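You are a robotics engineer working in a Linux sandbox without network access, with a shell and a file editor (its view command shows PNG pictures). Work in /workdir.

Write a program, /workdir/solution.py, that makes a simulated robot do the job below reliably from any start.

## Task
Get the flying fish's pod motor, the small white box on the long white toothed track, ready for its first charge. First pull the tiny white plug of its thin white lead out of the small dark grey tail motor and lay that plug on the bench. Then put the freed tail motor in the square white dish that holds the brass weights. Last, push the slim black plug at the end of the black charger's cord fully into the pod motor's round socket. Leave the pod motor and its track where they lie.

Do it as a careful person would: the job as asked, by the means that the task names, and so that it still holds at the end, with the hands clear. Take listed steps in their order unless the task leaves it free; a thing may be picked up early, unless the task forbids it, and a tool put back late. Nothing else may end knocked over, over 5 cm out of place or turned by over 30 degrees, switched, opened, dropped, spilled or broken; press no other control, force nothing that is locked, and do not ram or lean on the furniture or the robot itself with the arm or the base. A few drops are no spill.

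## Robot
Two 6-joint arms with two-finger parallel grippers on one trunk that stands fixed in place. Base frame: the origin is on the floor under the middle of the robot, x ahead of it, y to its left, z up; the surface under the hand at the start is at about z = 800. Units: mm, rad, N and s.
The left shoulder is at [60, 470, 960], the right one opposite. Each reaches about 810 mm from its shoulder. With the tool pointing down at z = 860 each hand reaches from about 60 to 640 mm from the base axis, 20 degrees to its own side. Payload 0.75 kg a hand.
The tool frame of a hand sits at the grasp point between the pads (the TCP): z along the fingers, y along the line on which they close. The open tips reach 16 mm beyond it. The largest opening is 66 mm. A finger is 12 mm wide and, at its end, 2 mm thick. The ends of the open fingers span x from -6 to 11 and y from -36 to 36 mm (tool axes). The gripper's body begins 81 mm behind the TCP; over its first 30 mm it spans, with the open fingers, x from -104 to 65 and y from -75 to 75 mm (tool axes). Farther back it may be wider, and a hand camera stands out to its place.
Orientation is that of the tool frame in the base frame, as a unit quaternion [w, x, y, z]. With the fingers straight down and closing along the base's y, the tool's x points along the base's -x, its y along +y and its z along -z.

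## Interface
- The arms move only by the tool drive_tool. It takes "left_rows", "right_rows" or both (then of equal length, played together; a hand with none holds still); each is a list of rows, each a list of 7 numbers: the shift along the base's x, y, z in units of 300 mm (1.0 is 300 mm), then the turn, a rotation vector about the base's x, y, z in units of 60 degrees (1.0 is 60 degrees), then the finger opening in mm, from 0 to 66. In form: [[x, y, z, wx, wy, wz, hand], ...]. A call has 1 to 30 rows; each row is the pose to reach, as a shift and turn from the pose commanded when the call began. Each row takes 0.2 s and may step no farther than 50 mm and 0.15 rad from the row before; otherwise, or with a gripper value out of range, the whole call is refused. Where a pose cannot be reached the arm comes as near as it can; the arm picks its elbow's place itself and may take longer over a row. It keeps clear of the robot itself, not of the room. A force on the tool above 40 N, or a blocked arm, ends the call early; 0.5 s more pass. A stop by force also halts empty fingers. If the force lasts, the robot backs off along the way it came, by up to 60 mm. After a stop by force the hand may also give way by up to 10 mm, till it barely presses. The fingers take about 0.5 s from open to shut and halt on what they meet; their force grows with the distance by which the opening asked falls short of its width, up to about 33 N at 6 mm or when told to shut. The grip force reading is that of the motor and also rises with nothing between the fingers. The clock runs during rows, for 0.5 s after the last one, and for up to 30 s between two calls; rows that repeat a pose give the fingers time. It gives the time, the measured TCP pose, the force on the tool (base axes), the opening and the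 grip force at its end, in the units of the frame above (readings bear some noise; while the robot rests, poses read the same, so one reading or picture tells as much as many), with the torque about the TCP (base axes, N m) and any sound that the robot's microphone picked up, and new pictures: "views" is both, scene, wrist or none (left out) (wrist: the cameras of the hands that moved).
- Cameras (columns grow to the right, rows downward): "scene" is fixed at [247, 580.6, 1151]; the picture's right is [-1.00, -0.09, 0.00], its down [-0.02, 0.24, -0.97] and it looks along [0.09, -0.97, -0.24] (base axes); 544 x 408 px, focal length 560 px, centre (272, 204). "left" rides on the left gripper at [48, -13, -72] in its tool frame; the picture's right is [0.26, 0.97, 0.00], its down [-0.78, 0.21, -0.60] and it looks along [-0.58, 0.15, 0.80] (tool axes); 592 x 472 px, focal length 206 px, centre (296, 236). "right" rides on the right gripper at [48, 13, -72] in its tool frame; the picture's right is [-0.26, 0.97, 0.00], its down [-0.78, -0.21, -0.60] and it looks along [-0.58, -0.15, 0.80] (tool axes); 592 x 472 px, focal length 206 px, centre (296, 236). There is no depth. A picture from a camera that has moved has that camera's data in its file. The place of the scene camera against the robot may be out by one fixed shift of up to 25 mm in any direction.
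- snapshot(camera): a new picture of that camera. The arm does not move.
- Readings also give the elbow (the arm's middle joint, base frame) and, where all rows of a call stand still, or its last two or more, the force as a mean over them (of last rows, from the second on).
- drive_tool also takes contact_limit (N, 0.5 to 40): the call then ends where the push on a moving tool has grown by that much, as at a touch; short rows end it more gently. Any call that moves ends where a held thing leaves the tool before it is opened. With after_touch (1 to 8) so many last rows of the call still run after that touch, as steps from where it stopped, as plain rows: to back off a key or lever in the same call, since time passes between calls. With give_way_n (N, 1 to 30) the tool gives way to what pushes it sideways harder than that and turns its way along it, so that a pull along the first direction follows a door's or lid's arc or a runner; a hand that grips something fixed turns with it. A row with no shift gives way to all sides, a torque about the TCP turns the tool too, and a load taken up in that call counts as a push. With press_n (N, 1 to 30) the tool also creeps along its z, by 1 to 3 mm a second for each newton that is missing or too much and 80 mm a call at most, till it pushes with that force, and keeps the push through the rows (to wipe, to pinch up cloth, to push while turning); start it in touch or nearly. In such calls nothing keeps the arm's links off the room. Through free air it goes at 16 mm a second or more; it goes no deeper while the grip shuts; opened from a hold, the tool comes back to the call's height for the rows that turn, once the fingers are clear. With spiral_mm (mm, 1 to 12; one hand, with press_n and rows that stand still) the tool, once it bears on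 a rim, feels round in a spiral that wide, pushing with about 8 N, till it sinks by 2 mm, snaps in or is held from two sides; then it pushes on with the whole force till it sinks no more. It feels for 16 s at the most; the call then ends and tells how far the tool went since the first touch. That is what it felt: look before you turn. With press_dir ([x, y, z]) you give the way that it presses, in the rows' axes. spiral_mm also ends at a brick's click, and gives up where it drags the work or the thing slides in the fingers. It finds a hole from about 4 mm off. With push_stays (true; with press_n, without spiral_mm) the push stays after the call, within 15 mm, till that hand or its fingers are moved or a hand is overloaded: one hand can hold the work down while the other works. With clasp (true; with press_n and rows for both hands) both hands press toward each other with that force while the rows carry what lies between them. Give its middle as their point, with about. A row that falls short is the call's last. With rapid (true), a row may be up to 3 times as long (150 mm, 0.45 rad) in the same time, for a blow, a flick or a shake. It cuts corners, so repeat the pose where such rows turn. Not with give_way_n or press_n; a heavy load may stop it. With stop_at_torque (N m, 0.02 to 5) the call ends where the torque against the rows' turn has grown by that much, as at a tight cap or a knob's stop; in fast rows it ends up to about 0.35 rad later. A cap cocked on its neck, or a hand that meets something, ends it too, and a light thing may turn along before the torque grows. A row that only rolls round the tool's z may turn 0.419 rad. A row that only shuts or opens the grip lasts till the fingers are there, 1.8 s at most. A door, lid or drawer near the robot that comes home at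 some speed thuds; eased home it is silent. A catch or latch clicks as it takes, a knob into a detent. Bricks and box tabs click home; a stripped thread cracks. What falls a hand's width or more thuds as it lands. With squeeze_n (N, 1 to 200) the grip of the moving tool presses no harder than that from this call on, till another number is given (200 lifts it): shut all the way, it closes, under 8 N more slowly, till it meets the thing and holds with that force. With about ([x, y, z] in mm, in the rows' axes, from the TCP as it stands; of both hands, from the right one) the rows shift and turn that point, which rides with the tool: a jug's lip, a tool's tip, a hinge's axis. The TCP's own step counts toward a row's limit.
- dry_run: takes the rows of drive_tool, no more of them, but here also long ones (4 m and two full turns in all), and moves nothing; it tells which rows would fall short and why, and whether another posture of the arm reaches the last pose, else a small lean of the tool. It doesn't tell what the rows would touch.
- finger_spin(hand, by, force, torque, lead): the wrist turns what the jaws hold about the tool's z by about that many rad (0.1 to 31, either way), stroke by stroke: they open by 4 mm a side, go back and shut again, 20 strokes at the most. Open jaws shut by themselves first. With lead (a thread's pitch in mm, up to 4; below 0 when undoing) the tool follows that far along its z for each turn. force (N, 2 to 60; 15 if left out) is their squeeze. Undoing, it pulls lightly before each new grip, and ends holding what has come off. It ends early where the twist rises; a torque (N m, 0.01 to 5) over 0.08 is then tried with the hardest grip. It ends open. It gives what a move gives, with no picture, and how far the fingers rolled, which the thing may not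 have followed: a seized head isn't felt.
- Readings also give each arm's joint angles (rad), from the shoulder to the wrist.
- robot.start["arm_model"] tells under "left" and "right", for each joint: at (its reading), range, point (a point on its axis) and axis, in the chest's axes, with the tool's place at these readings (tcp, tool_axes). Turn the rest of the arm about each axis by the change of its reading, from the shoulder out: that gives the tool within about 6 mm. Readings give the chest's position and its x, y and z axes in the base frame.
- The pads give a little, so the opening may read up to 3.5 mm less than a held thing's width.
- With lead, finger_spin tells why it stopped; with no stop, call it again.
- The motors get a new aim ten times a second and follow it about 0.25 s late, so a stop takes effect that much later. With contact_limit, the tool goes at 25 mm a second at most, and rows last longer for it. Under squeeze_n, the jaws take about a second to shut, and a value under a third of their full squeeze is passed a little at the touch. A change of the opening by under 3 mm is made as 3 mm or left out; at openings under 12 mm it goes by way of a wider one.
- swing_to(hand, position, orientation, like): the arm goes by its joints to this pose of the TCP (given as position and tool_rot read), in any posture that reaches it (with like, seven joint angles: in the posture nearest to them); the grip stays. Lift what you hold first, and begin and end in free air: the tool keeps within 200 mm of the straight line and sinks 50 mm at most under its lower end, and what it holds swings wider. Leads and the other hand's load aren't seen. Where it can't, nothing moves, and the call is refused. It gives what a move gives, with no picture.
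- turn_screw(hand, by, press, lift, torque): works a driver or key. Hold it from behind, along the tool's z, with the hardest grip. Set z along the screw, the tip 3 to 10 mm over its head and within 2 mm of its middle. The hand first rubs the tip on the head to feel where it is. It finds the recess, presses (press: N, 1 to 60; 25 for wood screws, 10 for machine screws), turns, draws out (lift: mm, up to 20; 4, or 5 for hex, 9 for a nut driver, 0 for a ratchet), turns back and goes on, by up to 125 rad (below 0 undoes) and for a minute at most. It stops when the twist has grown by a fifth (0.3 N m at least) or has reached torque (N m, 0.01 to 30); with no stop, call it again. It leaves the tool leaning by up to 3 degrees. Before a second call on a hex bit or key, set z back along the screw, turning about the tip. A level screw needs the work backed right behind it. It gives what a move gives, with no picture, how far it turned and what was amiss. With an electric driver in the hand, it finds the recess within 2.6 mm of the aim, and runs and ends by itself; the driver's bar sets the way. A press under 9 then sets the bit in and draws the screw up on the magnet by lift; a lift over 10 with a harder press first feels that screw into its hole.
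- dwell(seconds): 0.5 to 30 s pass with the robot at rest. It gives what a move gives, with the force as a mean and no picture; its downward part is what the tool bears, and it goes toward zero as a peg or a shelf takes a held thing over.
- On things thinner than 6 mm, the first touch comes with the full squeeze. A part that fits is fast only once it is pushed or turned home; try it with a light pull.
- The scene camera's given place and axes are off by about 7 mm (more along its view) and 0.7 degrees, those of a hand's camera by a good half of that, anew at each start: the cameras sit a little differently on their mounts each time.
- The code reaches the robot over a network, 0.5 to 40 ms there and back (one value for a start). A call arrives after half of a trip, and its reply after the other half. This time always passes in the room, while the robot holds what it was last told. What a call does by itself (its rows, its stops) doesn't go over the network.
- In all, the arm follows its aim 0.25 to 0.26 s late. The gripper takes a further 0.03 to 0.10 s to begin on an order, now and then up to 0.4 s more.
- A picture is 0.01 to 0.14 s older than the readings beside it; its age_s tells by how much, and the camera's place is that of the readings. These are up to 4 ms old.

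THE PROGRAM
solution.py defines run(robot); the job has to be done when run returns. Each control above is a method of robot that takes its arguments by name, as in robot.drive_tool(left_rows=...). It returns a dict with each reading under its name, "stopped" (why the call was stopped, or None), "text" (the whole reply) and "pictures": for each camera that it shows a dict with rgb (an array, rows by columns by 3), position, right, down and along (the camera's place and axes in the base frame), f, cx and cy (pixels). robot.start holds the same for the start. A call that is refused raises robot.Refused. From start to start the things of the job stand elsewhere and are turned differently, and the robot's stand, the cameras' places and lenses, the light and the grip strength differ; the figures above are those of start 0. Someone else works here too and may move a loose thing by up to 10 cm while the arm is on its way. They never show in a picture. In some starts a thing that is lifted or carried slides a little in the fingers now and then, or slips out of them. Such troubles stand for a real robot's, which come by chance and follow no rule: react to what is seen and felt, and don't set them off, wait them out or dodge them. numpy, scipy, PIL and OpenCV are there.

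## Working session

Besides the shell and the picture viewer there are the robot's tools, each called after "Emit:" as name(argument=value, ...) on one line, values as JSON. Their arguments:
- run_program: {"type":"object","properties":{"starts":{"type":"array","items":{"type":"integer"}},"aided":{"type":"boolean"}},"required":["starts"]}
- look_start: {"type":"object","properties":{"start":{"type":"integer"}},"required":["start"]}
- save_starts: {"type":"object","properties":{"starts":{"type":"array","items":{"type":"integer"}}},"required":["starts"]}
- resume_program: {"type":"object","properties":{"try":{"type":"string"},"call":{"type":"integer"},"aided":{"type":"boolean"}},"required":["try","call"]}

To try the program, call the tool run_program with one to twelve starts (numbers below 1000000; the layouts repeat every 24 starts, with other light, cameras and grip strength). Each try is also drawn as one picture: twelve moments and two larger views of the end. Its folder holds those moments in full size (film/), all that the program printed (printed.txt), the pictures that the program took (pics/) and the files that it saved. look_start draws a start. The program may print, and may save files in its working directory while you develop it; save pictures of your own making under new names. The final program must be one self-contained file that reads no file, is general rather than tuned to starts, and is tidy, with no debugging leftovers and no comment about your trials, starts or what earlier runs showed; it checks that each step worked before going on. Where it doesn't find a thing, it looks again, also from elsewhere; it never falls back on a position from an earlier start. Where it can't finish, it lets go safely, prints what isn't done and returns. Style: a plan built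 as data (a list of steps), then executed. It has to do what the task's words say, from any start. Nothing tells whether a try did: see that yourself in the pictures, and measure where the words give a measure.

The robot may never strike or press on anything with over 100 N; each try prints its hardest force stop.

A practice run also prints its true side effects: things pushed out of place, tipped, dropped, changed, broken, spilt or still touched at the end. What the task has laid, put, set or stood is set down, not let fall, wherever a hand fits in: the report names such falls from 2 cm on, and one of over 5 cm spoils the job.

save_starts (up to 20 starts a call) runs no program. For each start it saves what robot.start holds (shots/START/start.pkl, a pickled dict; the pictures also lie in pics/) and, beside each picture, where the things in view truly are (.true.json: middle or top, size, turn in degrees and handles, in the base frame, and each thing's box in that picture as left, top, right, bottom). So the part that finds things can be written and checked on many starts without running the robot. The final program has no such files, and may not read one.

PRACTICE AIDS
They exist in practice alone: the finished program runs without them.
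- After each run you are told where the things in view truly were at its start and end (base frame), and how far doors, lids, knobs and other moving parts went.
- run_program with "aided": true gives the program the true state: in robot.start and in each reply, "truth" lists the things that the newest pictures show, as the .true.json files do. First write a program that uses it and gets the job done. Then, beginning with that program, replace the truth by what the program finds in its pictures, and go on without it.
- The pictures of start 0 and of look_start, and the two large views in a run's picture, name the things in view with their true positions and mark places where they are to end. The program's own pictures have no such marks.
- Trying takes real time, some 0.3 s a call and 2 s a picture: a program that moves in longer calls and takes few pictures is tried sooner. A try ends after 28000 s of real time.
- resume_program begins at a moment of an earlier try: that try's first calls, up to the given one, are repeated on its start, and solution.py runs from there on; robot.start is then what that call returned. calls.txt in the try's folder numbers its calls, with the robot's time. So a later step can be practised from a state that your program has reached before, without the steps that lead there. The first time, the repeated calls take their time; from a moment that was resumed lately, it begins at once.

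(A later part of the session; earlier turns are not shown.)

```bash
cd /workdir; sed -n 520,1000p core.py
```

```text
            axes.append(chain[..., :3, :3] @ axis)
            points.append(chain[..., :3, :3] @ point + place(chain))
        return chain @ self.rest_tool, np.stack(axes, -2), np.stack(points, -2)

    def rates(self, at):
        """The twist, in its own frame, of a pose that rides on the tool, per turn of each joint."""
        _, axes, points = self.forward(self.joints + self.offsets)
        return np.hstack([axes @ at[:3, :3], np.cross(axes, place(at) - points) @ at[:3, :3]]).T

    def inverse(self, tools, joints):
        """The joint angles near the given ones that bring the tool nearest to these poses."""
        for _ in range(25):
            there, axes, points = self.forward(joints)
            miss = np.concatenate([200 * turn_of(tools @ inv(there)), place(tools) - place(there)], -1)
            rates = np.concatenate([200 * axes, np.cross(axes, place(there)[..., None, :] - points)], -1)
            normal = rates @ np.swapaxes(rates, -1, -2) + 50 * np.eye(6)
            step = np.linalg.solve(normal, rates @ miss[..., None])[..., 0]
            joints = joints + step / np.maximum(1, np.abs(step).max(-1, keepdims=True) / 0.4)
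            if np.abs(step).max() < 1e-5:
                break
        return joints

    def wrist(self, tools):
        """The wrist's centre as seen from the shoulder."""
        return place(tools) - self.wrist_length * tools[..., :3, 2] - self.shoulder

    def bearing(self, tools):
        wrist = self.wrist(tools)
        return np.arctan2(wrist[..., 1], wrist[..., 0])

    def roll(self, tools):
        """The hand's yaw against the arm's plane; the last joint keeps it from passing a half turn."""
        return wrap(np.arctan2(-tools[..., 0, 1], tools[..., 1, 1]) - self.bearing(tools))

    def posture(self, tools):
        """Joint angles for these poses, with the elbow up and the wrist bent down."""
        seed = np.zeros(tools.shape[:-2] + (6,)) + (0, 0.5, 1.4, 0, 1.0, 0)
        for joint, angle in ((0, self.bearing), (5, self.roll)):
            seed[..., joint] = self.rest[joint] + np.sign(self.axes[joint, 2]) * (
                angle(tools) - angle(self.rest_tool))
        return self.inverse(tools, seed)

    def path(self, goal, step):
        """Tool poses on a straight way to the goal, turning the way that the last joint allows."""
        start = self.tool
        spin = self.roll(goal) - self.roll(start) + wrap(self.bearing(goal) - self.bearing(start))
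        rest = turn_of(pose(-spin * UP) @ goal @ inv(start))
        way = tip_of(goal) - tip_of(start)
        count = int(np.ceil(max(norm(way) / step, (abs(spin) + norm(rest)) / 0.09, 1)))
        share = np.arange(1, count + 1)[:, None] / count
        turned = pose(share * spin * UP) @ pose(share * rest) @ pose(turn_of(start))
        tools = pose(at=tip_of(start) + share * way) @ turned @ shift(*-TIP)
        wrist = self.wrist(tools)
        reach = norm(wrist, axis=1)
        limit = np.clip(max(reach[0], reach[-1]) + 1, WRIST_REACH - 25, WRIST_REACH)
        tools[:, :2, 3] -= wrist[:, :2] * np.maximum(1 - limit / reach, 0)[:, None]
        return tools

    def miss(self, goal):
        """How far the fingertips are from those of a pose; height counts less."""
        return norm((tip_of(goal) - tip_of(self.tool)) * (1, 1, 0.6))

    def one_row(self, command, target):
        """The joint command that comes as near to the target as one row can."""
        start, end = self.forward(np.array([command, target]))[0]
        size = max(norm(place(end) - place(start)) / 45, norm(turn_of(end @ inv(start))) / 0.11, 1)
        return command + (target - command) / size

    def strain(self):
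        """How far the command lies from the fingertips, beyond what the joints' dead bands explain."""
        asked, free = tip_of(self.forward(self.joints + [self.lead, np.clip(self.lead, *self.band)])[0])
        return norm(asked - free)

    def relax(self):
        """Drops, from the next rows on, what the command asks beyond the joints' dead bands."""
        self.lead = np.clip(self.lead, *self.band)

    def rows(self, tools):
        """Rows through these poses, and the last joint command.

        Each joint's command leads it by its dead band, the way it turns, or by as much as it did before.
        """
        low, high = self.band.mean(0) + 0.8 * (self.band - self.band.mean(0))
        joints, lead, commands = self.joints, self.lead, [self.command]
        self.way, play = np.zeros(6), np.zeros(6)
        for tool in tools:
            step = self.inverse(tool, joints + self.offsets) - self.offsets - joints
            joints, play = joints + step, np.clip(play + step / 0.0012, -1, 1)
            self.way = np.where(np.abs(play) == 1, play, self.way)
            lead = np.select([play == 1, play == -1], [np.maximum(lead, high), np.minimum(lead, low)], lead)
            commands.append(self.one_row(commands[-1], joints + lead))
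        before, *aims = self.forward(np.array(commands))[0]
        return [[*(place(at) - place(before)) / 300, *turn_of(at @ inv(before)) / (60 * DEG),
                 self.asked_opening] for at in aims], commands[-1]

    def review(self, moved):
        """Learns the edges of the dead bands from how far the joints trail their command in free air."""
        far = np.abs(moved) > 0.05
        for edge, way in enumerate((-1, 1)):
            slid = (self.way == way) & (way * moved > 0.004)
            error = slid * (self.lead - self.band[edge])
            self.band += far * error
            self.band[edge] += ~far * error / 2
            width = np.clip(self.band[1] - self.band[0], 1.4 * DEAD_BAND, 3 * DEAD_BAND)
            self.band[1 - edge] = self.band[edge] - way * width
        self.band += far * (self.lead - np.clip(self.lead, *self.band))

# ---------------------------------------------------------------- what is known

JOINT_PLAY = np.diag((np.array([0.3, 0.3, 0.4, 0.7, 0.7, 0.7]) * DEG) ** 2)
ALL_YAWS = np.arange(0, 360, 8) * DEG
MODEL_ERROR = spread(0.3, 0.3)


def on_surface(turn, slide):
    """Covariance of a thing that stands on a surface."""
    return spread((0.3, 0.3, turn), (slide, slide, 0.3))


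# How a thing may rest: its pose over its spot on the bench, and the covariance of that.
STANDING = [(np.eye(4), on_surface(5, 5))]
LEANING = [(pose(np.array(turn) * DEG, 11 * UP), spread((8, 8, 5), (5, 5, 5)))
           for turn in ((20, 0, 0), (-20, 0, 0), (0, 25, 0), (0, -25, 0))]


class Thing:
    """A thing's shape and its pose: in the base frame, or in the tool frame of the arm that holds it.

    Its qualities are those that a match needs to follow it, to find it, and to be sure of the find.
    """

    def __init__(self, name, form, width, qualities, rate=lambda view, match: match.quality):
        self.name, self.form, self.width, self.rate = name, form, width, rate
        self.quality_to_track, self.quality_to_find, self.sure_quality = qualities
        self.local = self.holder = self.taken_from = self.lost_at = None
        self.best_find = self.quality_to_find

    @property
    def shape(self):
        return self.holder and SHAPES.get("held " + self.form) or SHAPES[self.form]

    def accepts(self, match):
        return (bool(match) and match.quality > self.quality_to_track
                and match.shown > 0.2 and match.surprise < 45)

    def doubtful(self):
        return self.best_find < self.sure_quality

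    def forget(self):
        if self.local is not None:
            self.lost_at = place(self.at)[:2]
        self.local = self.holder = None
        self.best_find = self.quality_to_find

    @property
    def at(self):
        return self.holder.tool @ self.local if self.holder else self.local

    def parts(self):
        return [apply(self.at, points) for points in self.shape.parts]


class World:
    """Kalman filter over the arms' joint offsets and the things' poses."""

    def __init__(self, arms, things):
        self.arms, self.things = arms, things
        self.slot = {owner: slice(6 * index, 6 * index + 6) for index, owner in enumerate(arms + things)}
        self.covariance = np.eye(6 * len(self.slot)) * (2.2 * DEG) ** 2

    def loosen(self, owner, covariance):
        self.covariance[self.slot[owner], self.slot[owner]] += covariance

    def unsettle(self):
        """Allows for all having shifted a little, as after a bump."""
        for arm in self.arms:
            self.loosen(arm, JOINT_PLAY)
        for thing in self.things:
            self.loosen(thing, on_surface(5, 5))

    def assume(self, thing, at, covariance, holder=None):
        """Starts afresh with a thing at this pose in the base frame."""
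        thing.holder, thing.local = holder, inv(holder.tool) @ at if holder else at
        self.covariance[self.slot[thing]] = self.covariance[:, self.slot[thing]] = 0
        self.loosen(thing, covariance)

    def expect(self, arm, thing):
        """A thing's pose in an arm's camera, its dependence on the state, and its covariance."""
        rates = np.zeros((6, len(self.covariance)))
        rates[:, self.slot[thing]] = np.eye(6)
        rates[:, self.slot[arm]] = -arm.rates(thing.at)
        if thing.holder:
            rates[:, self.slot[thing.holder]] += thing.holder.rates(thing.at)
        return inv(arm.camera) @ thing.at, rates, rates @ self.covariance @ rates.T + MODEL_ERROR

    def learn(self, arm, thing, match):
        guess, rates, doubt = self.expect(arm, thing)
        gain = self.covariance @ rates.T @ inv(doubt)
        change = gain @ twist_of(inv(guess) @ match.at)
        self.covariance -= gain @ (doubt - inv(inv(doubt) + match.information)) @ gain.T
        self.covariance = (self.covariance + self.covariance.T) / 2
        for other in self.arms:
            other.offsets = other.offsets + change[self.slot[other]]
        for other in self.known():
            other.local = nudged(other.local, change[self.slot[other]])

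    def known(self):
        return [thing for thing in self.things if thing.local is not None]

    def prepare(self, view, arm, thing=None):
        """Marks what the hands and the other held things hide from this arm's camera."""
        parts = [apply(other.tool, points) for other in self.arms for points in hand_parts(other.opening)
                 if other is not arm or points[:, 0].max() < 40]
        parts += [points for other in self.known() if other.holder and other is not thing
                  for points in other.parts()]
        view.cover([apply(inv(arm.camera), points) for points in parts])

    def track(self, view, arm, thing, thorough):
        """Matches a thing near where it is expected."""
        self.prepare(view, arm, thing)
        guess, _, doubt = self.expect(arm, thing)
        return view.match(thing.shape, guess, doubt, thorough)

    def in_sight(self, view, arm, thing):
        """Whether enough of a thing should show, from near and steep enough, for a safe match."""
        self.prepare(view, arm, thing)
        sight = place(arm.camera) - place(thing.at)
        return (norm(sight) < min(420, 2 * sight[2])
                and view.share_shown(thing.shape, inv(arm.camera) @ thing.at) > 0.6)

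    def search(self, view, arm, thing, region, stance):
        """Matches of a thing that rests in this stance anywhere in a region (x range, y range)."""
        self.prepare(view, arm, thing)
        eye = inv(arm.camera)
        tile = np.clip(0.3 * (place(arm.camera)[2] - BENCH), 30, 90)
        x, y, yaw = grid(*(np.arange(low + tile / 2, high + tile / 2, tile) for low, high in region), ALL_YAWS)
        trials = eye @ upright(x, y, BENCH, yaw) @ stance[0]
        inside = np.all(np.abs(view.project(place(trials)) - view.centre) < view.centre + 20, 1)
        trials = trials[inside & (norm(place(trials), axis=1) < 450)]
        spots = []
        for at in view.candidates(thing.shape, trials, on_surface(0, tile / 5))[:80]:
            spot = next((spot for spot in spots if norm(place(spot[0]) - place(at)) < thing.width + 8), None)
            spot.append(at) if spot else spots.append([at])
        rough = [best_of(view.refine(thing.shape, at, *self.resting(arm, thing, at, stance))
                         for at in spot[:5]) for spot in spots[:6]]
        rough = sorted((match for match in rough if match and match.quality > 0.6 * thing.quality_to_find),
                       key=lambda match: -match.merit)
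        return [view.match(thing.shape, *self.resting(arm, thing, at, stance))
                for match in rough[:4] for at in (match.at, thing.shape.reversed(match.at))]

    def resting(self, arm, thing, at, stance):
        """Guess and covariance for a thing seen at a rough pose, given only its stance on the bench."""
        found, centred = arm.camera @ at, stance[0] @ shift(*thing.shape.middle)
        eye, middle = place(arm.camera), apply(found, [thing.shape.middle])[0]
        middle = eye + (middle - eye) * (BENCH + place(centred)[2] - eye[2]) / (middle - eye)[2]
        found = upright(*middle, yaw_of(found)) @ shift(*-place(centred)) @ stance[0]
        rates = arm.rates(found)
        doubt = rates @ self.covariance[self.slot[arm], self.slot[arm]] @ rates.T + stance[1]
        return inv(arm.camera) @ found, doubt

    def adopt(self, arm, thing, match, stance):
        """Takes over a match of a thing whose place was not known."""
        self.assume(thing, level(arm.camera @ match.at, BENCH) @ stance[0], stance[1] + on_surface(30, 50))
        self.learn(arm, thing, match)


def match_fingers(view, arm):
    """Matches the outline of the open fingers, which shows where the camera really sits."""
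    fingers = Shape([(points, DARK) for points in pair(FINGER_END, arm.opening)], step=0.7, creases=False,
                    keep=lambda x, y, z: z > (-15 if x > 0 else -29))
    view.cover([])
    sight = (TIP - place(arm.mount)) / norm(TIP - place(arm.mount))
    return best_of(view.match(fingers, inv(arm.mount) @ pose(at=distance * sight), spread(0.3, 3.0), False)
                   for distance in range(-15, 16, 5))


def rate_plug(view, match):
    """A match's quality, less a penalty unless its barrel is much brighter than its body."""
    def brightness(start, end):
        x, y = grid((-0.7, 0, 0.7), np.linspace(start, end, 8))
        return sample(view.grey, view.project(apply(match.at, np.c_[x, y, np.full(len(x), PLUG_RADIUS)])))

    barrel, body = brightness(PLUG_SHOULDER + 2, PLUG_TIP - 1), brightness(-14, PLUG_SHOULDER - 2)
    return match.quality - 0.14 * (np.percentile(barrel, 75) < 2.3 * np.median(body))


def find_weights(view, dish_at):
    """Where weights stand in the dish's frame: brass up their near side, and none round their foot."""
    warmth = (view.rgb[..., 0] - view.rgb[..., 2]) / (3 * view.grey + 30)
    x, y = grid(*[np.arange(-40, 40.1, 1)] * 2)
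    eye = place(inv(dish_at))
    frames = dish_at @ upright(x, y, DISH_FLOOR, np.arctan2(eye[1] - y, eye[0] - x))

    def warmth_at(radius, angles, heights):
        angle, z = grid(np.array(angles) * DEG, heights)
        points = np.c_[radius * np.cos(angle), radius * np.sin(angle), z]
        return sample(warmth, view.project(apply(frames, points)))

    side = warmth_at(WEIGHT_RADIUS - 0.7, (-70, -35, 0, 35, 70), (4, 8, 12))
    around = warmth_at(WEIGHT_RADIUS + 1.5, (-90, -45, 0, 45, 90), [0])
    plain = np.median(side)
    side, around = (np.clip((values - plain - 0.02) / 0.1, 0, 1).mean(1) for values in (side, around))
    score, centres, weights = side - around, np.c_[x, y], []
    while score.max() > 0.5:
        distance = norm(centres - centres[score.argmax()], axis=1)
        weights.append(centres[(distance < 4) & (score > 0.85 * score.max())].mean(0))
        score[distance < 2 * WEIGHT_RADIUS] = 0
    return weights

# ---------------------------------------------------------------- choosing grips and places

def edge_points(parts, step):
    return Shape([(points, PLAIN) for points in parts], step).point


def hand_points(opening):
    return np.vstack([edge_points(hand_parts(opening), 30), edge_points(pair(FINGER_END, opening), 8)])


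def block(at, xs, ys, top):
    """An obstacle: an upright prism over a rectangle in the frame at."""
    return inv(at @ shift(np.mean(xs), np.mean(ys))), np.array([np.ptp(xs) / 2, np.ptp(ys) / 2, top])


def clearance(poses, points, obstacles):
    """For each pose, the least distance of these points of it from the obstacles."""
    least = np.full(poses.shape[:-2], 100.0)
    for frame, size in obstacles:
        there = apply(frame @ poses, points)
        there[..., :2] = np.abs(there[..., :2])
        least = np.minimum(least, norm(np.maximum(there - size, 0), axis=-1).min(-1))
    return least


def ease(arm, tools, opening, obstacles, room=12.0):
    """How well an arm takes these poses: 1 is with comfort, 0 is at one of its limits."""
    result = np.minimum((WRIST_REACH - norm(arm.wrist(tools), axis=-1)) / 30, 1)
    near = result > 0
    if near.any():
        tools = tools[near]
        joints = arm.posture(tools) - arm.offsets
        to_limit = np.minimum(joints - arm.limits[:, 0], arm.limits[:, 1] - joints).min(-1)
        body_height = apply(tools, np.vstack(HAND_BODY))[..., 2].min(-1) - BENCH
        free = clearance(tools, hand_points(opening), obstacles)
        result[near] = np.min([result[near], (to_limit - 0.05) / 0.2, (joints[:, 4] - 0.15) / 0.25,
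                               (body_height - 30) / 15, free / room - 0.1], 0)
    return result


def motor_grip(side, lean):
    """The tool in the motor's frame, across the gearbox; side 1 is from the end with the lead."""
    return aim((0, 0, 16.5), side * np.pi / 2, lean)


MOTOR_OPENING = 40
HOLDING_GRIP = motor_grip(-1, 32 * DEG)
LEAD_PLUG_GRIP = aim((0, -41.2, 12), np.pi / 2, 32 * DEG)
LEAD_PLUG_WIDTH, PULL_LENGTH = 6.5, 35.0
WEIGHT_OPENING, WEIGHT_SHIFT = 24, 35.0
POD_GRIP = aim((-0.3, 12.5, 25), -np.pi / 2, 33 * DEG)
PLUG_GRIP = aim((0, 1.0, 4.9), np.pi / 2, 32 * DEG)


def best_carry(arms, start, goals, worth, obstacles, room=12.0):
    """The best way to carry the motor to one of the goals: (score, arm, grip, goal)."""
    options = []
    for arm, side, lean in itertools.product(arms, (1, -1), (24, 30, 36)):
        grip = motor_grip(side, lean * DEG)
        first = ease(arm, (start @ grip)[None], MOTOR_OPENING, obstacles)[0]
        if first > 0:
            score = np.minimum(first, ease(arm, goals @ grip, GEARBOX_WIDTH + 6, obstacles, room))
            turn = np.abs(arm.roll(goals @ grip) - arm.roll(start @ grip))
            score = np.where(turn < 2.2, np.minimum(score, worth), -1)
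            index = np.argmax(score - 0.03 * turn)
            options.append((score[index] - 0.03 * turn[index] - 0.002 * lean, arm, grip, goals[index]))
    return max(options, key=lambda option: option[0], default=(-1, None, None, None))


def spots_around(start):
    x, y, yaw = grid(np.arange(-135, 136, 15), np.arange(-135, 136, 15), np.arange(-60, 61, 15) * DEG)
    return upright(x + place(start)[0], y + place(start)[1], BENCH, yaw + yaw_of(start))


def freedom(spots, obstacles):
    """How free, up to 1, places on the bench are for the motor and for its plug when that is pulled."""
    outline = edge_points([box(about(16), (-85, 42), (0, 1))], 12)
    return np.minimum(clearance(spots, outline, obstacles) / 20 - 0.1, 1)


def gap_to_motor(spots, weights):
    """The distance between the motor's foot and weights."""
    beyond = np.abs(apply(inv(spots), np.insert(weights, 2, 0, axis=-1))[..., :2]) - MOTOR_FOOT
    return norm(np.maximum(beyond, 0), axis=-1) - WEIGHT_RADIUS


def room_in_dish(spots, weights):
    """The motor's least distance from the walls and the weights; all is in the dish's frame."""
    corners = apply(spots, box(about(MOTOR_FOOT[0]), about(MOTOR_FOOT[1]), [0]))[..., :2]
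    to_walls = 8 - norm(np.maximum(np.abs(corners) - (DISH_INSIDE - 8), 0), axis=-1)
    return np.hstack([to_walls, gap_to_motor(spots, np.reshape(weights, (-1, 2)))]).min(1)


def wall_spots(across, along):
    """Poses for the motor along each wall of the dish, both ways round."""
    wall, way = (angles[:, None] for angles in grid(np.arange(4) * np.pi / 2, [0, np.pi]))
    return upright(0, 0, 0, wall) @ upright(across, along, DISH_FLOOR, way)


def berths(weights):
    """The roomiest pose for the motor along each wall, with the room it leaves."""
    across, along = grid(np.arange(15, 28, 0.5), np.arange(-3, 3.1, 1))
    spots = wall_spots(across, along)
    rooms = np.array([room_in_dish(row, weights) for row in spots])
    best = np.arange(len(spots)), np.argmax(rooms - 0.02 * np.abs(along), axis=1)
    return spots[best], rooms[best]


def new_place_for(weight, others, berth):
    """A place near by in the dish, with a free way to it, where a weight is clear of berth and walls."""
    places = np.transpose(grid(*[np.arange(-30, 30.1, 2)] * 2))
    ways = weight + np.linspace(0.3, 1, 6)[:, None, None] * (places - weight)
    room = np.min([gap_to_motor(berth, places) - 2, DISH_INSIDE - np.abs(places).max(1) - 13,
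                   *(norm(ways - other, axis=-1).min(0) - 18 for other in others)], 0)
    way = norm(places - weight, axis=1)
    return places[np.argmax(np.where(way <= WEIGHT_SHIFT, np.minimum(room, 7) - 0.1 * way, -np.inf))]


def best_grip(arms, grips, frames, opening, obstacles, room=12.0):
    """The arm and the grip, of those listed in the order of preference, that suit all these frames."""
    scores = np.array([np.min([ease(arm, at @ grips, opening, obstacles, room) for at in frames], 0)
                       for arm in arms])
    turns = np.array([np.abs(arm.roll(frames[0] @ grips) - arm.roll(arm.tool)) for arm in arms])
    scores *= 1 - 0.2 * np.linspace(0, 1, len(grips)) - 0.04 * turns
    arm, grip = np.unravel_index(scores.argmax(), scores.shape)
    return scores.max(), arms[arm], grips[grip]


def all_round(tip, leans):
    lean, heading = grid(np.array(leans) * DEG, np.arange(0, 360, 15) * DEG)
    return aim(tip, heading, lean)


# ---------------------------------------------------------------- moving and looking

TRAVEL_HEIGHT = BENCH + 95
WORK_AREA = ((230, 680), (-420, 260))
SLIP = spread((3, 0.7, 0.7), (0.3, 2, 2))


def lookout(x, y):
    """A pose from which the camera overlooks the bench around (x, y)."""
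    return aim((x - 25, y, BENCH + 185), np.pi, -15 * DEG)


class Worker:
    """Moves the arms and keeps the world up to date."""

    def __init__(self, robot):
        self.robot = robot
        self.left, self.right = self.arms = [Arm(side, robot.start) for side in ("left", "right")]
        self.pod = Thing("pod motor", "pod", 30, (0.6, 0.66, 0.7))
        self.dish = Thing("dish", "dish", 100, (0.43, 0.52, 0.6))
        self.motor = Thing("tail motor", "plugged motor", GEARBOX_WIDTH, (0.4, 0.48, 0.54))
        self.plug = Thing("charger plug", "plug", 2 * PLUG_RADIUS, (0.38, 0.52, 0.62), rate_plug)
        self.world = World(self.arms, [self.pod, self.dish, self.motor, self.plug])
        self.weights = []
        self.view = None
        self.sounds = ""

    def held_by(self, arm):
        return next((thing for thing in self.world.known() if thing.holder is arm), None)

    def take_in(self, reply, commands):
        """Updates the arms from a reply and makes sure that the hands still have what they held."""
        self.sounds += str(reply.get("heard") or "")
        for arm in self.arms:
            before = arm.joints
            arm.read(reply)
            if arm in commands:
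                arm.command = arm.joints if reply["stopped"] else commands[arm]
            arm.lead = arm.command - arm.joints
```

```bash
cd /workdir; sed -n 1000,1580p core.py
```

```text
            arm.lead = arm.command - arm.joints
            share = min(1, norm(arm.joints - before) / 0.5)
            self.world.loosen(arm, share * JOINT_PLAY)
            if self.held_by(arm):
                self.world.loosen(self.held_by(arm), share * SLIP)
        for thing in self.world.known():
            if thing.holder and thing.holder.opening < thing.width - 5:
                thing.forget()
                raise Trouble(f"the {thing.name} has slipped out of the fingers")
        return reply

    def drive(self, paths, touching=False):
        """Plays tool paths, {arm: poses}, together."""
        length = max(map(len, paths.values()))
        for first in range(0, length, 28):
            indices = [*range(first, min(first + 28, length))]
            indices.append(indices[-1])
            rows, commands, before = {}, {}, {arm: arm.joints for arm in paths}
            for arm, path in paths.items():
                rows[arm.side + "_rows"], commands[arm] = arm.rows(path[np.minimum(indices, len(path) - 1)])
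            reply = self.take_in(self.robot.drive_tool(views="none", **rows), commands)
            if reply["stopped"]:
                raise Stopped(f"a move was stopped: {reply['stopped']}")
            for arm in () if touching else paths:
                arm.review(arm.joints - before[arm])

    def ease_off(self, *arms):
        """Lets hands that touch something stop pushing on it."""
        for arm in arms:
            arm.relax()
        self.drive({arm: arm.tool[None] for arm in arms}, touching=True)

    def move(self, arm, goal, step=30.0, within=4.0):
        """Goes straight to a pose and trims the place until the readings are within this distance."""
        try:
            self.drive({arm: arm.path(goal, step)})
        except Stopped:
            # At full stretch the joints' friction alone reads as a large force.
            if norm(arm.wrist(arm.tool)) < WRIST_REACH - 40:
                raise
        for _ in range(6):
            if arm.miss(goal) < within:
                return
            before = arm.tool
            self.drive({arm: arm.path(goal, min(step, 8.0))})
            if arm.strain() > 9 and arm.miss(before) < 1.5:
                self.ease_off(arm)
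                raise Blocked(f"something is in the way of the {arm.side} hand")
        if arm.miss(goal) > 30:
            raise Trouble(f"the {arm.side} arm does not follow")

    def travel(self, arm, goal, height=TRAVEL_HEIGHT, within=8.0):
        """Goes to a pose by way of a safe height for the fingertips."""
        if norm(arm.wrist(goal)) > WRIST_REACH + 10:
            raise Trouble(f"the place is out of the {arm.side} arm's reach")
        for end in (arm.tool, goal):
            rise = height - tip_of(end)[2]
            if rise > 3:
                self.move(arm, shift(z=rise) @ end, 25, within)
        self.move(arm, goal, 25, within)

    def stay(self, arm, rows, views="none"):
        still = {arm.side + "_rows": [[0.0] * 6 + [arm.asked_opening]] * rows}
        return self.take_in(self.robot.drive_tool(views=views, **still), {arm: arm.command})

    def set_fingers(self, arm, opening):
        arm.asked_opening = float(np.clip(opening, 0, 66))
        self.stay(arm, 3)

    def park(self, *arms):
        for arm in arms:
            goal = lookout(320, 0.6 * arm.shoulder[1])
            if norm(place(goal) - place(arm.tool)) > 25:
                self.travel(arm, goal, within=15.0)

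    def make_way_for(self, arm):
        self.park(*(other for other in self.arms if other is not arm))

    def look(self, arm, *wanted):
        """Takes a picture and learns from the things in it; gives the wanted ones that it missed."""
        self.view = View(self.stay(arm, 1, "wrist")["pictures"][arm.side])
        if arm.mount_quality < 0.9 and arm.opening > 60:
            fingers = match_fingers(self.view, arm)
            if fingers and fingers.quality > arm.mount_quality:
                arm.mount, arm.mount_quality = inv(fingers.at), fingers.quality
        missed = list(wanted)
        for thing in [*wanted, *(thing for thing in self.world.known() if thing not in wanted)]:
            self.world.loosen(thing, spread((0, 0, 0.3), (0.3, 0.3, 0)))
            if thing in wanted or self.world.in_sight(self.view, arm, thing):
                match = self.world.track(self.view, arm, thing, thing in wanted)
                if thing.accepts(match) and (thing in wanted or match.surprise < 20):
                    self.world.learn(arm, thing, match)
                    missed = [other for other in missed if other is not thing]
        return missed

    def see(self, arm, *things):
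        """Finds these things again, if need be in a second picture and a little farther off."""
        missed = self.look(arm, *things)
        for thing in missed:
            self.world.loosen(thing, 4 * SLIP if thing.holder else on_surface(6, 6))
        for thing in missed and self.look(arm, *missed):
            raise Lost(thing)

    def discover(self, arm, thing):
        """Searches the arm's last picture for a thing; a better match replaces an earlier find.

        Near where it was lost, it may also lean on something.
        """
        searches = [(WORK_AREA, stance) for stance in STANDING]
        if thing.lost_at is not None:
            searches += [(thing.lost_at[:, None] + about(80), stance) for stance in LEANING]
        best, others = None, self.obstacles(thing)
        for region, stance in searches:
            if not thing.doubtful():
                break
            for match in filter(thing.accepts, self.world.search(self.view, arm, thing, region, stance)):
                quality = thing.rate(self.view, match) - (1 - match.shown) / 2 - 0.003 * place(stance[0])[2]
                free = clearance(arm.camera @ match.at, [thing.shape.middle + 10 * UP], others) > 0
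                if free and quality > thing.best_find:
                    best, thing.best_find = (match, stance), quality
        if best:
            self.world.adopt(arm, thing, *best)

    def inspect(self, thing):
        """Looks at a thing from near by and at a slant, clear of the fingers; gives the arm that looks."""
        views = all_round((0, 0, 10), (42, -27)) @ shift(-15, 0, -120)
        _, arm, view = best_grip(self.arms, views, [shift(*place(thing.at))], 66, [])
        self.make_way_for(arm)
        arm.asked_opening = 66.0
        self.travel(arm, shift(*place(thing.at)) @ view, within=15.0)
        self.see(arm, thing)
        return arm

    def servo(self, arm, things, goal, within, step=6.0):
        """Looks and moves until the fingertips are at goal(), a pose worked out from these things."""
        for _ in range(7):
            self.see(arm, *things)
            if arm.miss(goal()) < within and norm(turn_of(inv(arm.tool) @ goal())) < 2.5 * DEG:
                return
            self.move(arm, goal(), step, 0.75 * within)
        raise Trouble(f"the {arm.side} hand does not get to its place")

    def obstacles(self, *left_out, weights=None):
        walls = ((46, 50), (-50, -46))
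        blocks = {self.pod: [((-16, 25), about(28), 45), (about(11), about(175), 8)],
                  self.motor: [(about(16), about(42), 57)],
                  self.plug: [(about(5), about(21), 9)],
                  self.dish: [*[(wall, about(50), DISH_RIM) for wall in walls],
                              *[(about(50), wall, DISH_RIM) for wall in walls],
                              *[((x - 5, x + 5), (y - 5, y + 5), DISH_FLOOR + WEIGHT_HEIGHT)
                                for x, y in (self.weights if weights is None else weights)]]}
        return [block(thing.at, *size) for thing in self.world.known() if thing not in left_out
                for size in blocks.get(thing, [])]

    def reach(self, arm, thing, grip, opening, from_above=False):
        """Brings the open fingers to a tool pose given in a thing's frame."""
        def short_by(distance):
            return thing.at @ (shift(z=distance) @ grip if from_above else grip @ shift(z=-distance))

        arm.asked_opening = opening
        self.travel(arm, short_by(45))
        self.servo(arm, [thing], lambda: short_by(45), 5.0, 12.0)
        self.move(arm, short_by(16), 8.0)
        self.servo(arm, [thing], lambda: short_by(16), 3.0, 3.0)
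        try:
            self.move(arm, short_by(0), 4.0, 1.2)
            self.servo(arm, [thing], lambda: short_by(0), 1.6, 3.0)
        except Blocked:
            self.see(arm, thing)
            if arm.miss(short_by(0)) > 3.5:
                raise

    def check_grip(self, arm, width, what):
        if not width - 4 <= arm.opening <= width + 2.5:
            raise Trouble(f"the {arm.side} fingers stand at {arm.opening} mm on the {what}")

    def pinch(self, arm, width, what):
        self.set_fingers(arm, 0)
        self.check_grip(arm, width, what)

    def grasp(self, arm, thing):
        """Shuts the fingers on a thing, which centres and squares it between them."""
        thing.taken_from = thing.at
        self.pinch(arm, thing.width, thing.name)
        local = inv(arm.tool) @ thing.at
        across = local[:3, 0] * np.sign(local[1, 0])
        local = pose(np.cross(across, (0, 1, 0)), TIP) @ shift(*-TIP) @ local
        local[1, 3] -= apply(local, [thing.shape.parts[0].mean(0)])[0, 1]
        self.world.assume(thing, arm.tool @ local, spread(1.5, 1.0), arm)

    def carry(self, thing, goal, lift):
        """Carries a held thing, in short moves and as low as the things on the way allow, to above a pose."""
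        arm = thing.holder
        over = shift(z=lift) @ goal @ inv(thing.local)
        way, height = arm.path(over, 10) @ thing.local, place(goal)[2] + lift
        way[:, 2, 3] = 0
        while clearance(shift(z=height) @ way, thing.shape.point[::5], self.obstacles(thing)).min() < 11:
            height += 2
        self.move(arm, shift(z=max(0, height - place(thing.at)[2])) @ arm.tool, 12.0)
        for at in way[3:-3:6]:
            self.move(arm, shift(z=height) @ at @ inv(thing.local), 25.0, 6.0)
        self.travel(arm, over, height + tip_of(over)[2] - place(goal)[2] - lift, 4.0)

    def lower(self, arm, touch):
        """Goes down by steps, through the pose of the expected touch, until the hand rests on something."""
        first = max(-2, tip_of(touch)[2] - tip_of(arm.tool)[2] + 1.5)
        for depth in first + np.arange(0, 18, 2.5):
            step, before = shift(z=-depth) @ touch, tip_of(arm.tool)[2]
            arm.relax()
            self.drive({arm: arm.path(step, 3.0)}, touching=True)
            if tip_of(arm.tool)[2] > max(tip_of(step)[2] + 4.5, before - 1.2):
                return self.ease_off(arm)
        raise Trouble(f"the {arm.side} hand finds nothing under it")

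    def touch_bench(self, arm):
        self.lower(arm, shift(z=BENCH + 3 - tip_of(arm.tool)[2]) @ arm.tool)

    def set_down(self, thing, goal, opening):
        """Lowers a held thing onto the surface at a pose and lets go of it there."""
        arm = thing.holder
        self.lower(arm, goal @ inv(thing.local))
        if place(thing.at)[2] > place(goal)[2] + 9:
            raise Trouble(f"the {thing.name} does not get down to its place")
        self.world.assume(thing, level(thing.at, place(goal)[2]), spread((1.5, 1.5, 3), (2, 2, 1)))
        self.back_off(arm, opening)

    def back_off(self, arm, opening):
        """Opens the fingers, lifts them out and draws them back."""
        self.set_fingers(arm, opening)
        self.move(arm, shift(z=25) @ arm.tool, 6.0, 8.0)
        self.move(arm, arm.tool @ shift(z=-35), 12.0, 12.0)


# ---------------------------------------------------------------- the steps of the job

LOOKOUTS = [((470, 70), (490, -170)), ((350, 50), (360, -230)), ((540, 130), (450, -300)),
            ((380, 0), (300, -330))]
ENOUGH_ROOM = 2.3
SEATED_DEPTH = PLUG_TIP - PLUG_SHOULDER
SEAT = shift(*SOCKET) @ shift(y=-PLUG_SHOULDER, z=-PLUG_RADIUS)
FIRM_PUSH = 30.0  # N, as read: about half of it is the joints' friction
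TRIES = 5


def in_socket(offset):
    return offset[1] > 0.7 and norm(offset[::2]) < 2


class Job(Worker):
    unplugged = pushed = connected = False
    surveys = 0

    def survey(self):
        """Looks over the bench with both hands for the things that are not known, from new places each time."""
        wanted = [thing for thing in self.world.things if thing.local is None]
        aside = 25 * np.sin(self.surveys * np.array([2.4, 4.0]))
        self.surveys += bool(wanted)
        for spots in LOOKOUTS:
            if not any(map(Thing.doubtful, wanted)):
                return
            for arm in self.arms:
                arm.asked_opening = 0.0 if self.held_by(arm) else 66.0
            self.drive({arm: arm.path(lookout(*spot + aside), 30) for arm, spot in zip(self.arms, spots)})
            for arm in self.arms:
                self.look(arm)
                for thing in wanted:
                    self.discover(arm, thing)

    def take_motor(self, arm, grip):
        self.make_way_for(arm)
        self.reach(arm, self.motor, grip, MOTOR_OPENING)
        self.grasp(arm, self.motor)

    def stage(self):
        """Moves the tail motor to where the left hand can hold it while the right one pulls its plug."""
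        motor, obstacles = self.motor, self.obstacles(self.motor)

        def reached(spots):
            return np.minimum(ease(self.left, spots @ HOLDING_GRIP, MOTOR_OPENING, obstacles),
                              ease(self.right, spots @ LEAD_PLUG_GRIP, 26, obstacles))

        if min(reached(motor.at[None]), freedom(motor.at[None], obstacles)) > 0.4:
            return
        spots = spots_around(motor.at)
        free = freedom(spots, obstacles)
        spots, free = spots[free > 0.3], free[free > 0.3]
        worth = np.minimum(free, reached(spots)) - 0.001 * norm(place(spots) - place(motor.at), axis=1)
        score, arm, grip, goal = best_carry(self.arms, motor.at, spots, worth, obstacles)
        if score < 0:
            raise Trouble("there is no place for the tail motor that both hands reach")
        self.take_motor(arm, grip)
        self.carry(motor, goal, 14)
        self.servo(arm, [motor], lambda: shift(z=14) @ goal @ inv(motor.local), 4.0)
        self.set_down(motor, goal, MOTOR_OPENING)
        self.see(arm, motor)

    def unplug(self):
        """The left hand holds the tail motor on the bench; the right one draws the lead's plug out."""
        left, right, motor = self.left, self.right, self.motor
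        self.travel(right, motor.at @ shift(y=-70, z=60) @ LEAD_PLUG_GRIP)
        self.see(right, motor)
        self.reach(left, motor, HOLDING_GRIP, MOTOR_OPENING)
        self.grasp(left, motor)
        self.see(left, motor)
        self.reach(right, motor, LEAD_PLUG_GRIP, 26)
        self.pinch(right, LEAD_PLUG_WIDTH, "lead's plug")
        try:
            self.move(right, motor.at @ shift(y=-PULL_LENGTH) @ inv(motor.at) @ right.tool, 3.0)
            if "pop" not in self.sounds:
                self.see(left, motor)
                self.check_grip(right, LEAD_PLUG_WIDTH, "lead's plug")
                if tip_of(inv(motor.at) @ right.tool)[1] > tip_of(LEAD_PLUG_GRIP)[1] - PULL_LENGTH / 2:
                    raise Trouble("the lead's plug does not come out")
                self.unplugged = True
        finally:
            if self.unplugged or "pop" in self.sounds:
                self.unplugged, motor.form = True, "motor"
        self.touch_bench(right)
        self.back_off(right, 22)
        self.set_down(motor, level(motor.at, BENCH), MOTOR_OPENING)
        self.see(left, motor)

    def way_into_dish(self, spots, worth, weights=None):
        return best_carry(self.arms, self.motor.at, self.dish.at @ spots, worth,
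                          self.obstacles(self.motor, weights=weights), 5.0)

    def free_berth(self):
        spots, rooms = berths(self.weights)
        return self.way_into_dish(spots, np.where(rooms > ENOUGH_ROOM, np.minimum(rooms / 4, 1), -1))

    def make_room(self):
        """Shifts weights a little within the dish until the motor fits along one of its walls."""
        for _ in range(4):
            arm = self.inspect(self.dish)
            self.weights = find_weights(self.view, inv(arm.camera) @ self.dish.at)
            if self.free_berth()[0] > 0:
                return
            options = []
            for berth in wall_spots(DISH_INSIDE - MOTOR_FOOT[0] - ENOUGH_ROOM, 0)[:, 0]:
                in_way = gap_to_motor(berth, np.array(self.weights)) < ENOUGH_ROOM
                if in_way.any():
                    weight, others = self.weights[in_way.argmax()], np.delete(self.weights, in_way.argmax(), 0)
                    places = np.linspace(weight, new_place_for(weight, others, berth), 3)
                    spots = upright(*places.T, DISH_FLOOR, 0)
                    score, arm, grip = best_grip(self.arms, all_round((0, 0, 6.5), (20, 27, 34)),
                                                 self.dish.at @ spots, WEIGHT_OPENING,
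                                                 self.obstacles(weights=others), 5.0)
                    score = min(score, self.way_into_dish(berth[None], 1, others)[0]) / in_way.sum()
                    options.append((score, arm, spots[0] @ grip, spots[-1] @ grip))
            score, *how = max(options, key=lambda option: option[0], default=[-1])
            if score < 0:
                break
            self.shift_weight(*how)
        raise Trouble("there is no room for the tail motor in the dish")

    def shift_weight(self, arm, start, goal):
        """Carries a weight just above the floor between two tool poses in the dish's frame."""
        dish = self.dish
        self.make_way_for(arm)
        self.reach(arm, dish, start, WEIGHT_OPENING, from_above=True)
        self.pinch(arm, 2 * WEIGHT_RADIUS, "weight")
        lift = shift(z=tip_of(arm.tool)[2] - tip_of(dish.at @ start)[2] + 6)
        self.move(arm, shift(z=6) @ arm.tool, 3.0, 2.5)
        self.move(arm, dish.at @ lift @ goal, 4.0, 2.0)
        self.lower(arm, dish.at @ goal)
        self.back_off(arm, WEIGHT_OPENING)

    def stow(self):
        motor, dish = self.motor, self.dish
        score, arm, grip, goal = self.free_berth()
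        if score < 0:
            raise Trouble("there is no room for the tail motor in the dish")
        berth = inv(dish.at) @ goal
        self.take_motor(arm, grip)
        self.carry(motor, dish.at @ berth, 31)
        for height, within in ((31, 3.0), (20, 1.6)):
            self.servo(arm, [motor, dish], lambda: shift(z=height) @ dish.at @ berth @ inv(motor.local),
                       within, 3.0)
        self.set_down(motor, dish.at @ berth, GEARBOX_WIDTH + 9)
        self.see(arm, motor, dish)

    def stowed(self):
        """Whether the tail motor stands free on the dish's floor."""
        at = inv(self.dish.at) @ self.motor.at
        return (not self.motor.holder and room_in_dish(at[None], [])[0] > -4
                and place(at)[2] < DISH_FLOOR + 6 and at[2, 2] > np.cos(12 * DEG))

    def plug_offset(self):
        """Where the charger plug's tip is from the socket's mouth, by both cameras; y is its depth."""
        self.see(self.right, self.pod, self.plug)
        self.look(self.left, self.pod, self.plug)
        return apply(inv(self.pod.at) @ self.plug.at, [(0, PLUG_TIP, PLUG_RADIUS)])[0] - SOCKET

    def before_socket(self, gap, above=0.0):
        return self.pod.at @ SEAT @ shift(y=-gap - SEATED_DEPTH, z=above)

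    def present_plug(self, gap, above=0.0, aside=0.0):
        """The tool pose that brings the held charger plug's tip to this gap before the socket."""
        return self.before_socket(gap, above) @ shift(aside) @ inv(self.plug.local)

    def connect(self):
        """The right hand brings the charger's plug and pushes it in while the left one holds the pod."""
        left, right, pod, plug = self.left, self.right, self.pod, self.plug
        if self.pushed:
            return
        self.make_way_for(right)
        room = clearance(plug.at @ PLUG_GRIP, hand_points(30), self.obstacles(plug))
        self.reach(right, plug, PLUG_GRIP, 30 if room > 2 else 17)
        self.touch_bench(right)
        self.grasp(right, plug)
        self.see(right, plug)
        self.carry(plug, self.before_socket(50), 4)
        self.see(right, pod, plug)
        self.reach(left, pod, POD_GRIP, 58)
        self.pinch(left, pod.width, pod.name)
        self.world.loosen(pod, on_surface(2, 1.5))
        self.see(left, pod)
        self.move(right, self.present_plug(14, 2), 3.0, 1.5)
        self.plug_offset()
        self.insert()
        self.pushed = True
        self.world.assume(plug, pod.at @ SEAT, spread(3, 4))
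        self.back_off(right, 24)
        self.world.loosen(pod, on_surface(2, 3))
        self.back_off(left, 58)

    def insert(self):
        """Feeds the plug in and pushes it home; after a miss it aims to the other side."""
        target = np.zeros(2)
        for _ in range(8):
            self.sounds = ""
            offset = self.enter_socket(target)
            if ("snap" in self.sounds or in_socket(offset)) and self.push_home():
                return
            target = np.clip(target - offset[::2] / 3, -0.8, 0.8)
        raise Trouble("the charger plug does not go into the socket")

    def enter_socket(self, target):
        """Lines the plug's tip up, so far aside and above, and feeds it in; gives its offset then."""
        right, (aside, above) = self.right, target
        self.move(right, self.present_plug(6, 1), 3.0, 1.5)
        self.plug_offset()
        for _ in range(8):
            self.move(right, self.present_plug(3, above, aside), 1.5, 1.0)
            if norm(self.plug_offset()[::2] - target) < 0.9:
                break
        self.drive({right: right.path(self.present_plug(-6, above, aside), 1.0)}, touching=True)
        self.world.loosen(self.pod, on_surface(0.5, 1))
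        self.world.loosen(self.plug, SLIP / 4)
        return self.plug_offset()

    def push(self):
        """Both hands push against each other along the socket, harder each time, up to a firm push."""
        left, right = self.arms
        stand, beyond = left.tool, self.present_plug(-SEATED_DEPTH - 2)
        with contextlib.suppress(Stopped):
            for _ in range(5):
                self.drive({left: left.path(stand, 2.0), right: right.path(beyond, 2.0)}, touching=True)
                if max(norm(left.force), norm(right.force)) > FIRM_PUSH:
                    break
        self.ease_off(left, right)
        self.world.loosen(self.pod, on_surface(1.5, 3))
        self.world.loosen(self.plug, SLIP)

    def push_home(self):
        """Pushes as long as the plug's tip is in the socket; tells whether the plug is home."""
        for _ in range(3):
            self.push()
            if "snap" in self.sounds:
                return True
            offset = self.plug_offset()
            if not in_socket(offset):
                return False
        return offset[1] > SEATED_DEPTH - 1

    def check_connection(self):
        """Looks from either hand, near and farther off, whether the charger plug sits in the socket."""
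        sides = (self.right, SEAT @ PLUG_GRIP), (self.left, POD_GRIP)
        for distance, (arm, grip) in itertools.product((78, 115), sides):
            self.travel(arm, self.pod.at @ grip @ shift(z=-distance), BENCH + 80, 15.0)
            self.see(arm, self.pod)
            seat = inv(arm.camera) @ self.pod.at @ SEAT
            match = self.view.refine(SHAPES["seated plug"], seat, seat, spread(1, (0.3, 2, 0.3)))
            if match and match.quality > 0.35 and abs(place(inv(seat) @ match.at)[1]) < 2.5:
                self.connected = True
                return
        self.pushed = False
        raise Lost(self.plug)

    def put_back(self, thing):
        """Sets a held thing down again, where it was taken up or at the nearest free spot."""
        arm, goal = thing.holder, thing.taken_from
        if thing is self.plug:
            self.move(arm, thing.at @ shift(y=-15) @ inv(thing.local), 3.0)
        if norm(place(thing.at) - place(goal)) > 8:
            spots, obstacles = spots_around(goal), self.obstacles(thing)
            worth = np.minimum(freedom(spots, obstacles),
                               ease(arm, spots @ inv(thing.local), thing.width + 12, obstacles))
            way = norm(place(spots) - place(goal), axis=1) + 50 * np.abs(wrap(yaw_of(spots) - yaw_of(goal)))
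            goal = spots[np.argmax(np.minimum(worth, 0.4) - 0.002 * way)]
            self.carry(thing, goal, 14)
        self.set_down(thing, goal, thing.width + 12)

    def clear_hands(self):
        """Lets go of everything, low down, and parks the hands."""
        for arm in (self.right, self.left):
            for attempt in range(4):
                with contextlib.suppress(Trouble, self.robot.Refused):
                    thing = self.held_by(arm)
                    if thing and attempt < 2:
                        self.put_back(thing)
                    elif thing:
                        thing.forget()
                        self.lower(arm, arm.tool)
                    if tip_of(arm.tool)[2] < BENCH + 60:
                        self.back_off(arm, arm.asked_opening or arm.opening + 12)
                    self.park(arm)
                    break

    def recover(self, lost):
        """Clears the hands and forgets a lost thing; a dish that has moved is looked for first."""
        if lost is self.dish and self.motor.holder:
            self.dish.forget()
            with contextlib.suppress(Trouble, self.robot.Refused):
                self.survey()
        self.clear_hands()
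        self.world.unsettle()
        if lost:
            lost.forget()

    def achieve(self, step):
        """Works through a step's actions, afresh after any trouble, until its check passes."""
        for _ in range(TRIES):
            try:
                self.survey()
                for thing in step.things(self):
                    if thing.local is None:
                        raise Lost(thing)
                for action in step.actions:
                    if not step.check(self):
                        action(self)
                if step.check(self):
                    return True
                raise Trouble("the result is not as it should be")
            except (Trouble, self.robot.Refused) as trouble:
                print(f"Trouble on the way to {step.goal}: {trouble}")
                self.recover(trouble.thing if isinstance(trouble, Lost) else None)
        return False


# ---------------------------------------------------------------- the plan

Step = collections.namedtuple("Step", "goal things actions check")

PLAN = [
    Step("pull the lead's plug out of the tail motor and lay it on the bench",
         things=lambda job: [job.motor, job.pod, job.dish],
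         actions=[Job.stage, Job.unplug],
         check=lambda job: job.unplugged),
    Step("put the tail motor in the dish",
         things=lambda job: [job.motor, job.pod, job.dish],
         actions=[Job.make_room, Job.stow],
         check=Job.stowed),
    Step("push the charger's plug into the pod motor's socket",
         things=lambda job: [job.plug, job.pod],
         actions=[Job.connect, Job.check_connection],
         check=lambda job: job.connected)]


def run(robot):
    job = Job(robot)
    left_to_do = list(itertools.dropwhile(job.achieve, PLAN))
    job.clear_hands()
    for step in left_to_do:
        print(f"Not done: {step.goal}")
    if not left_to_do:
        print("The job is done.")
```

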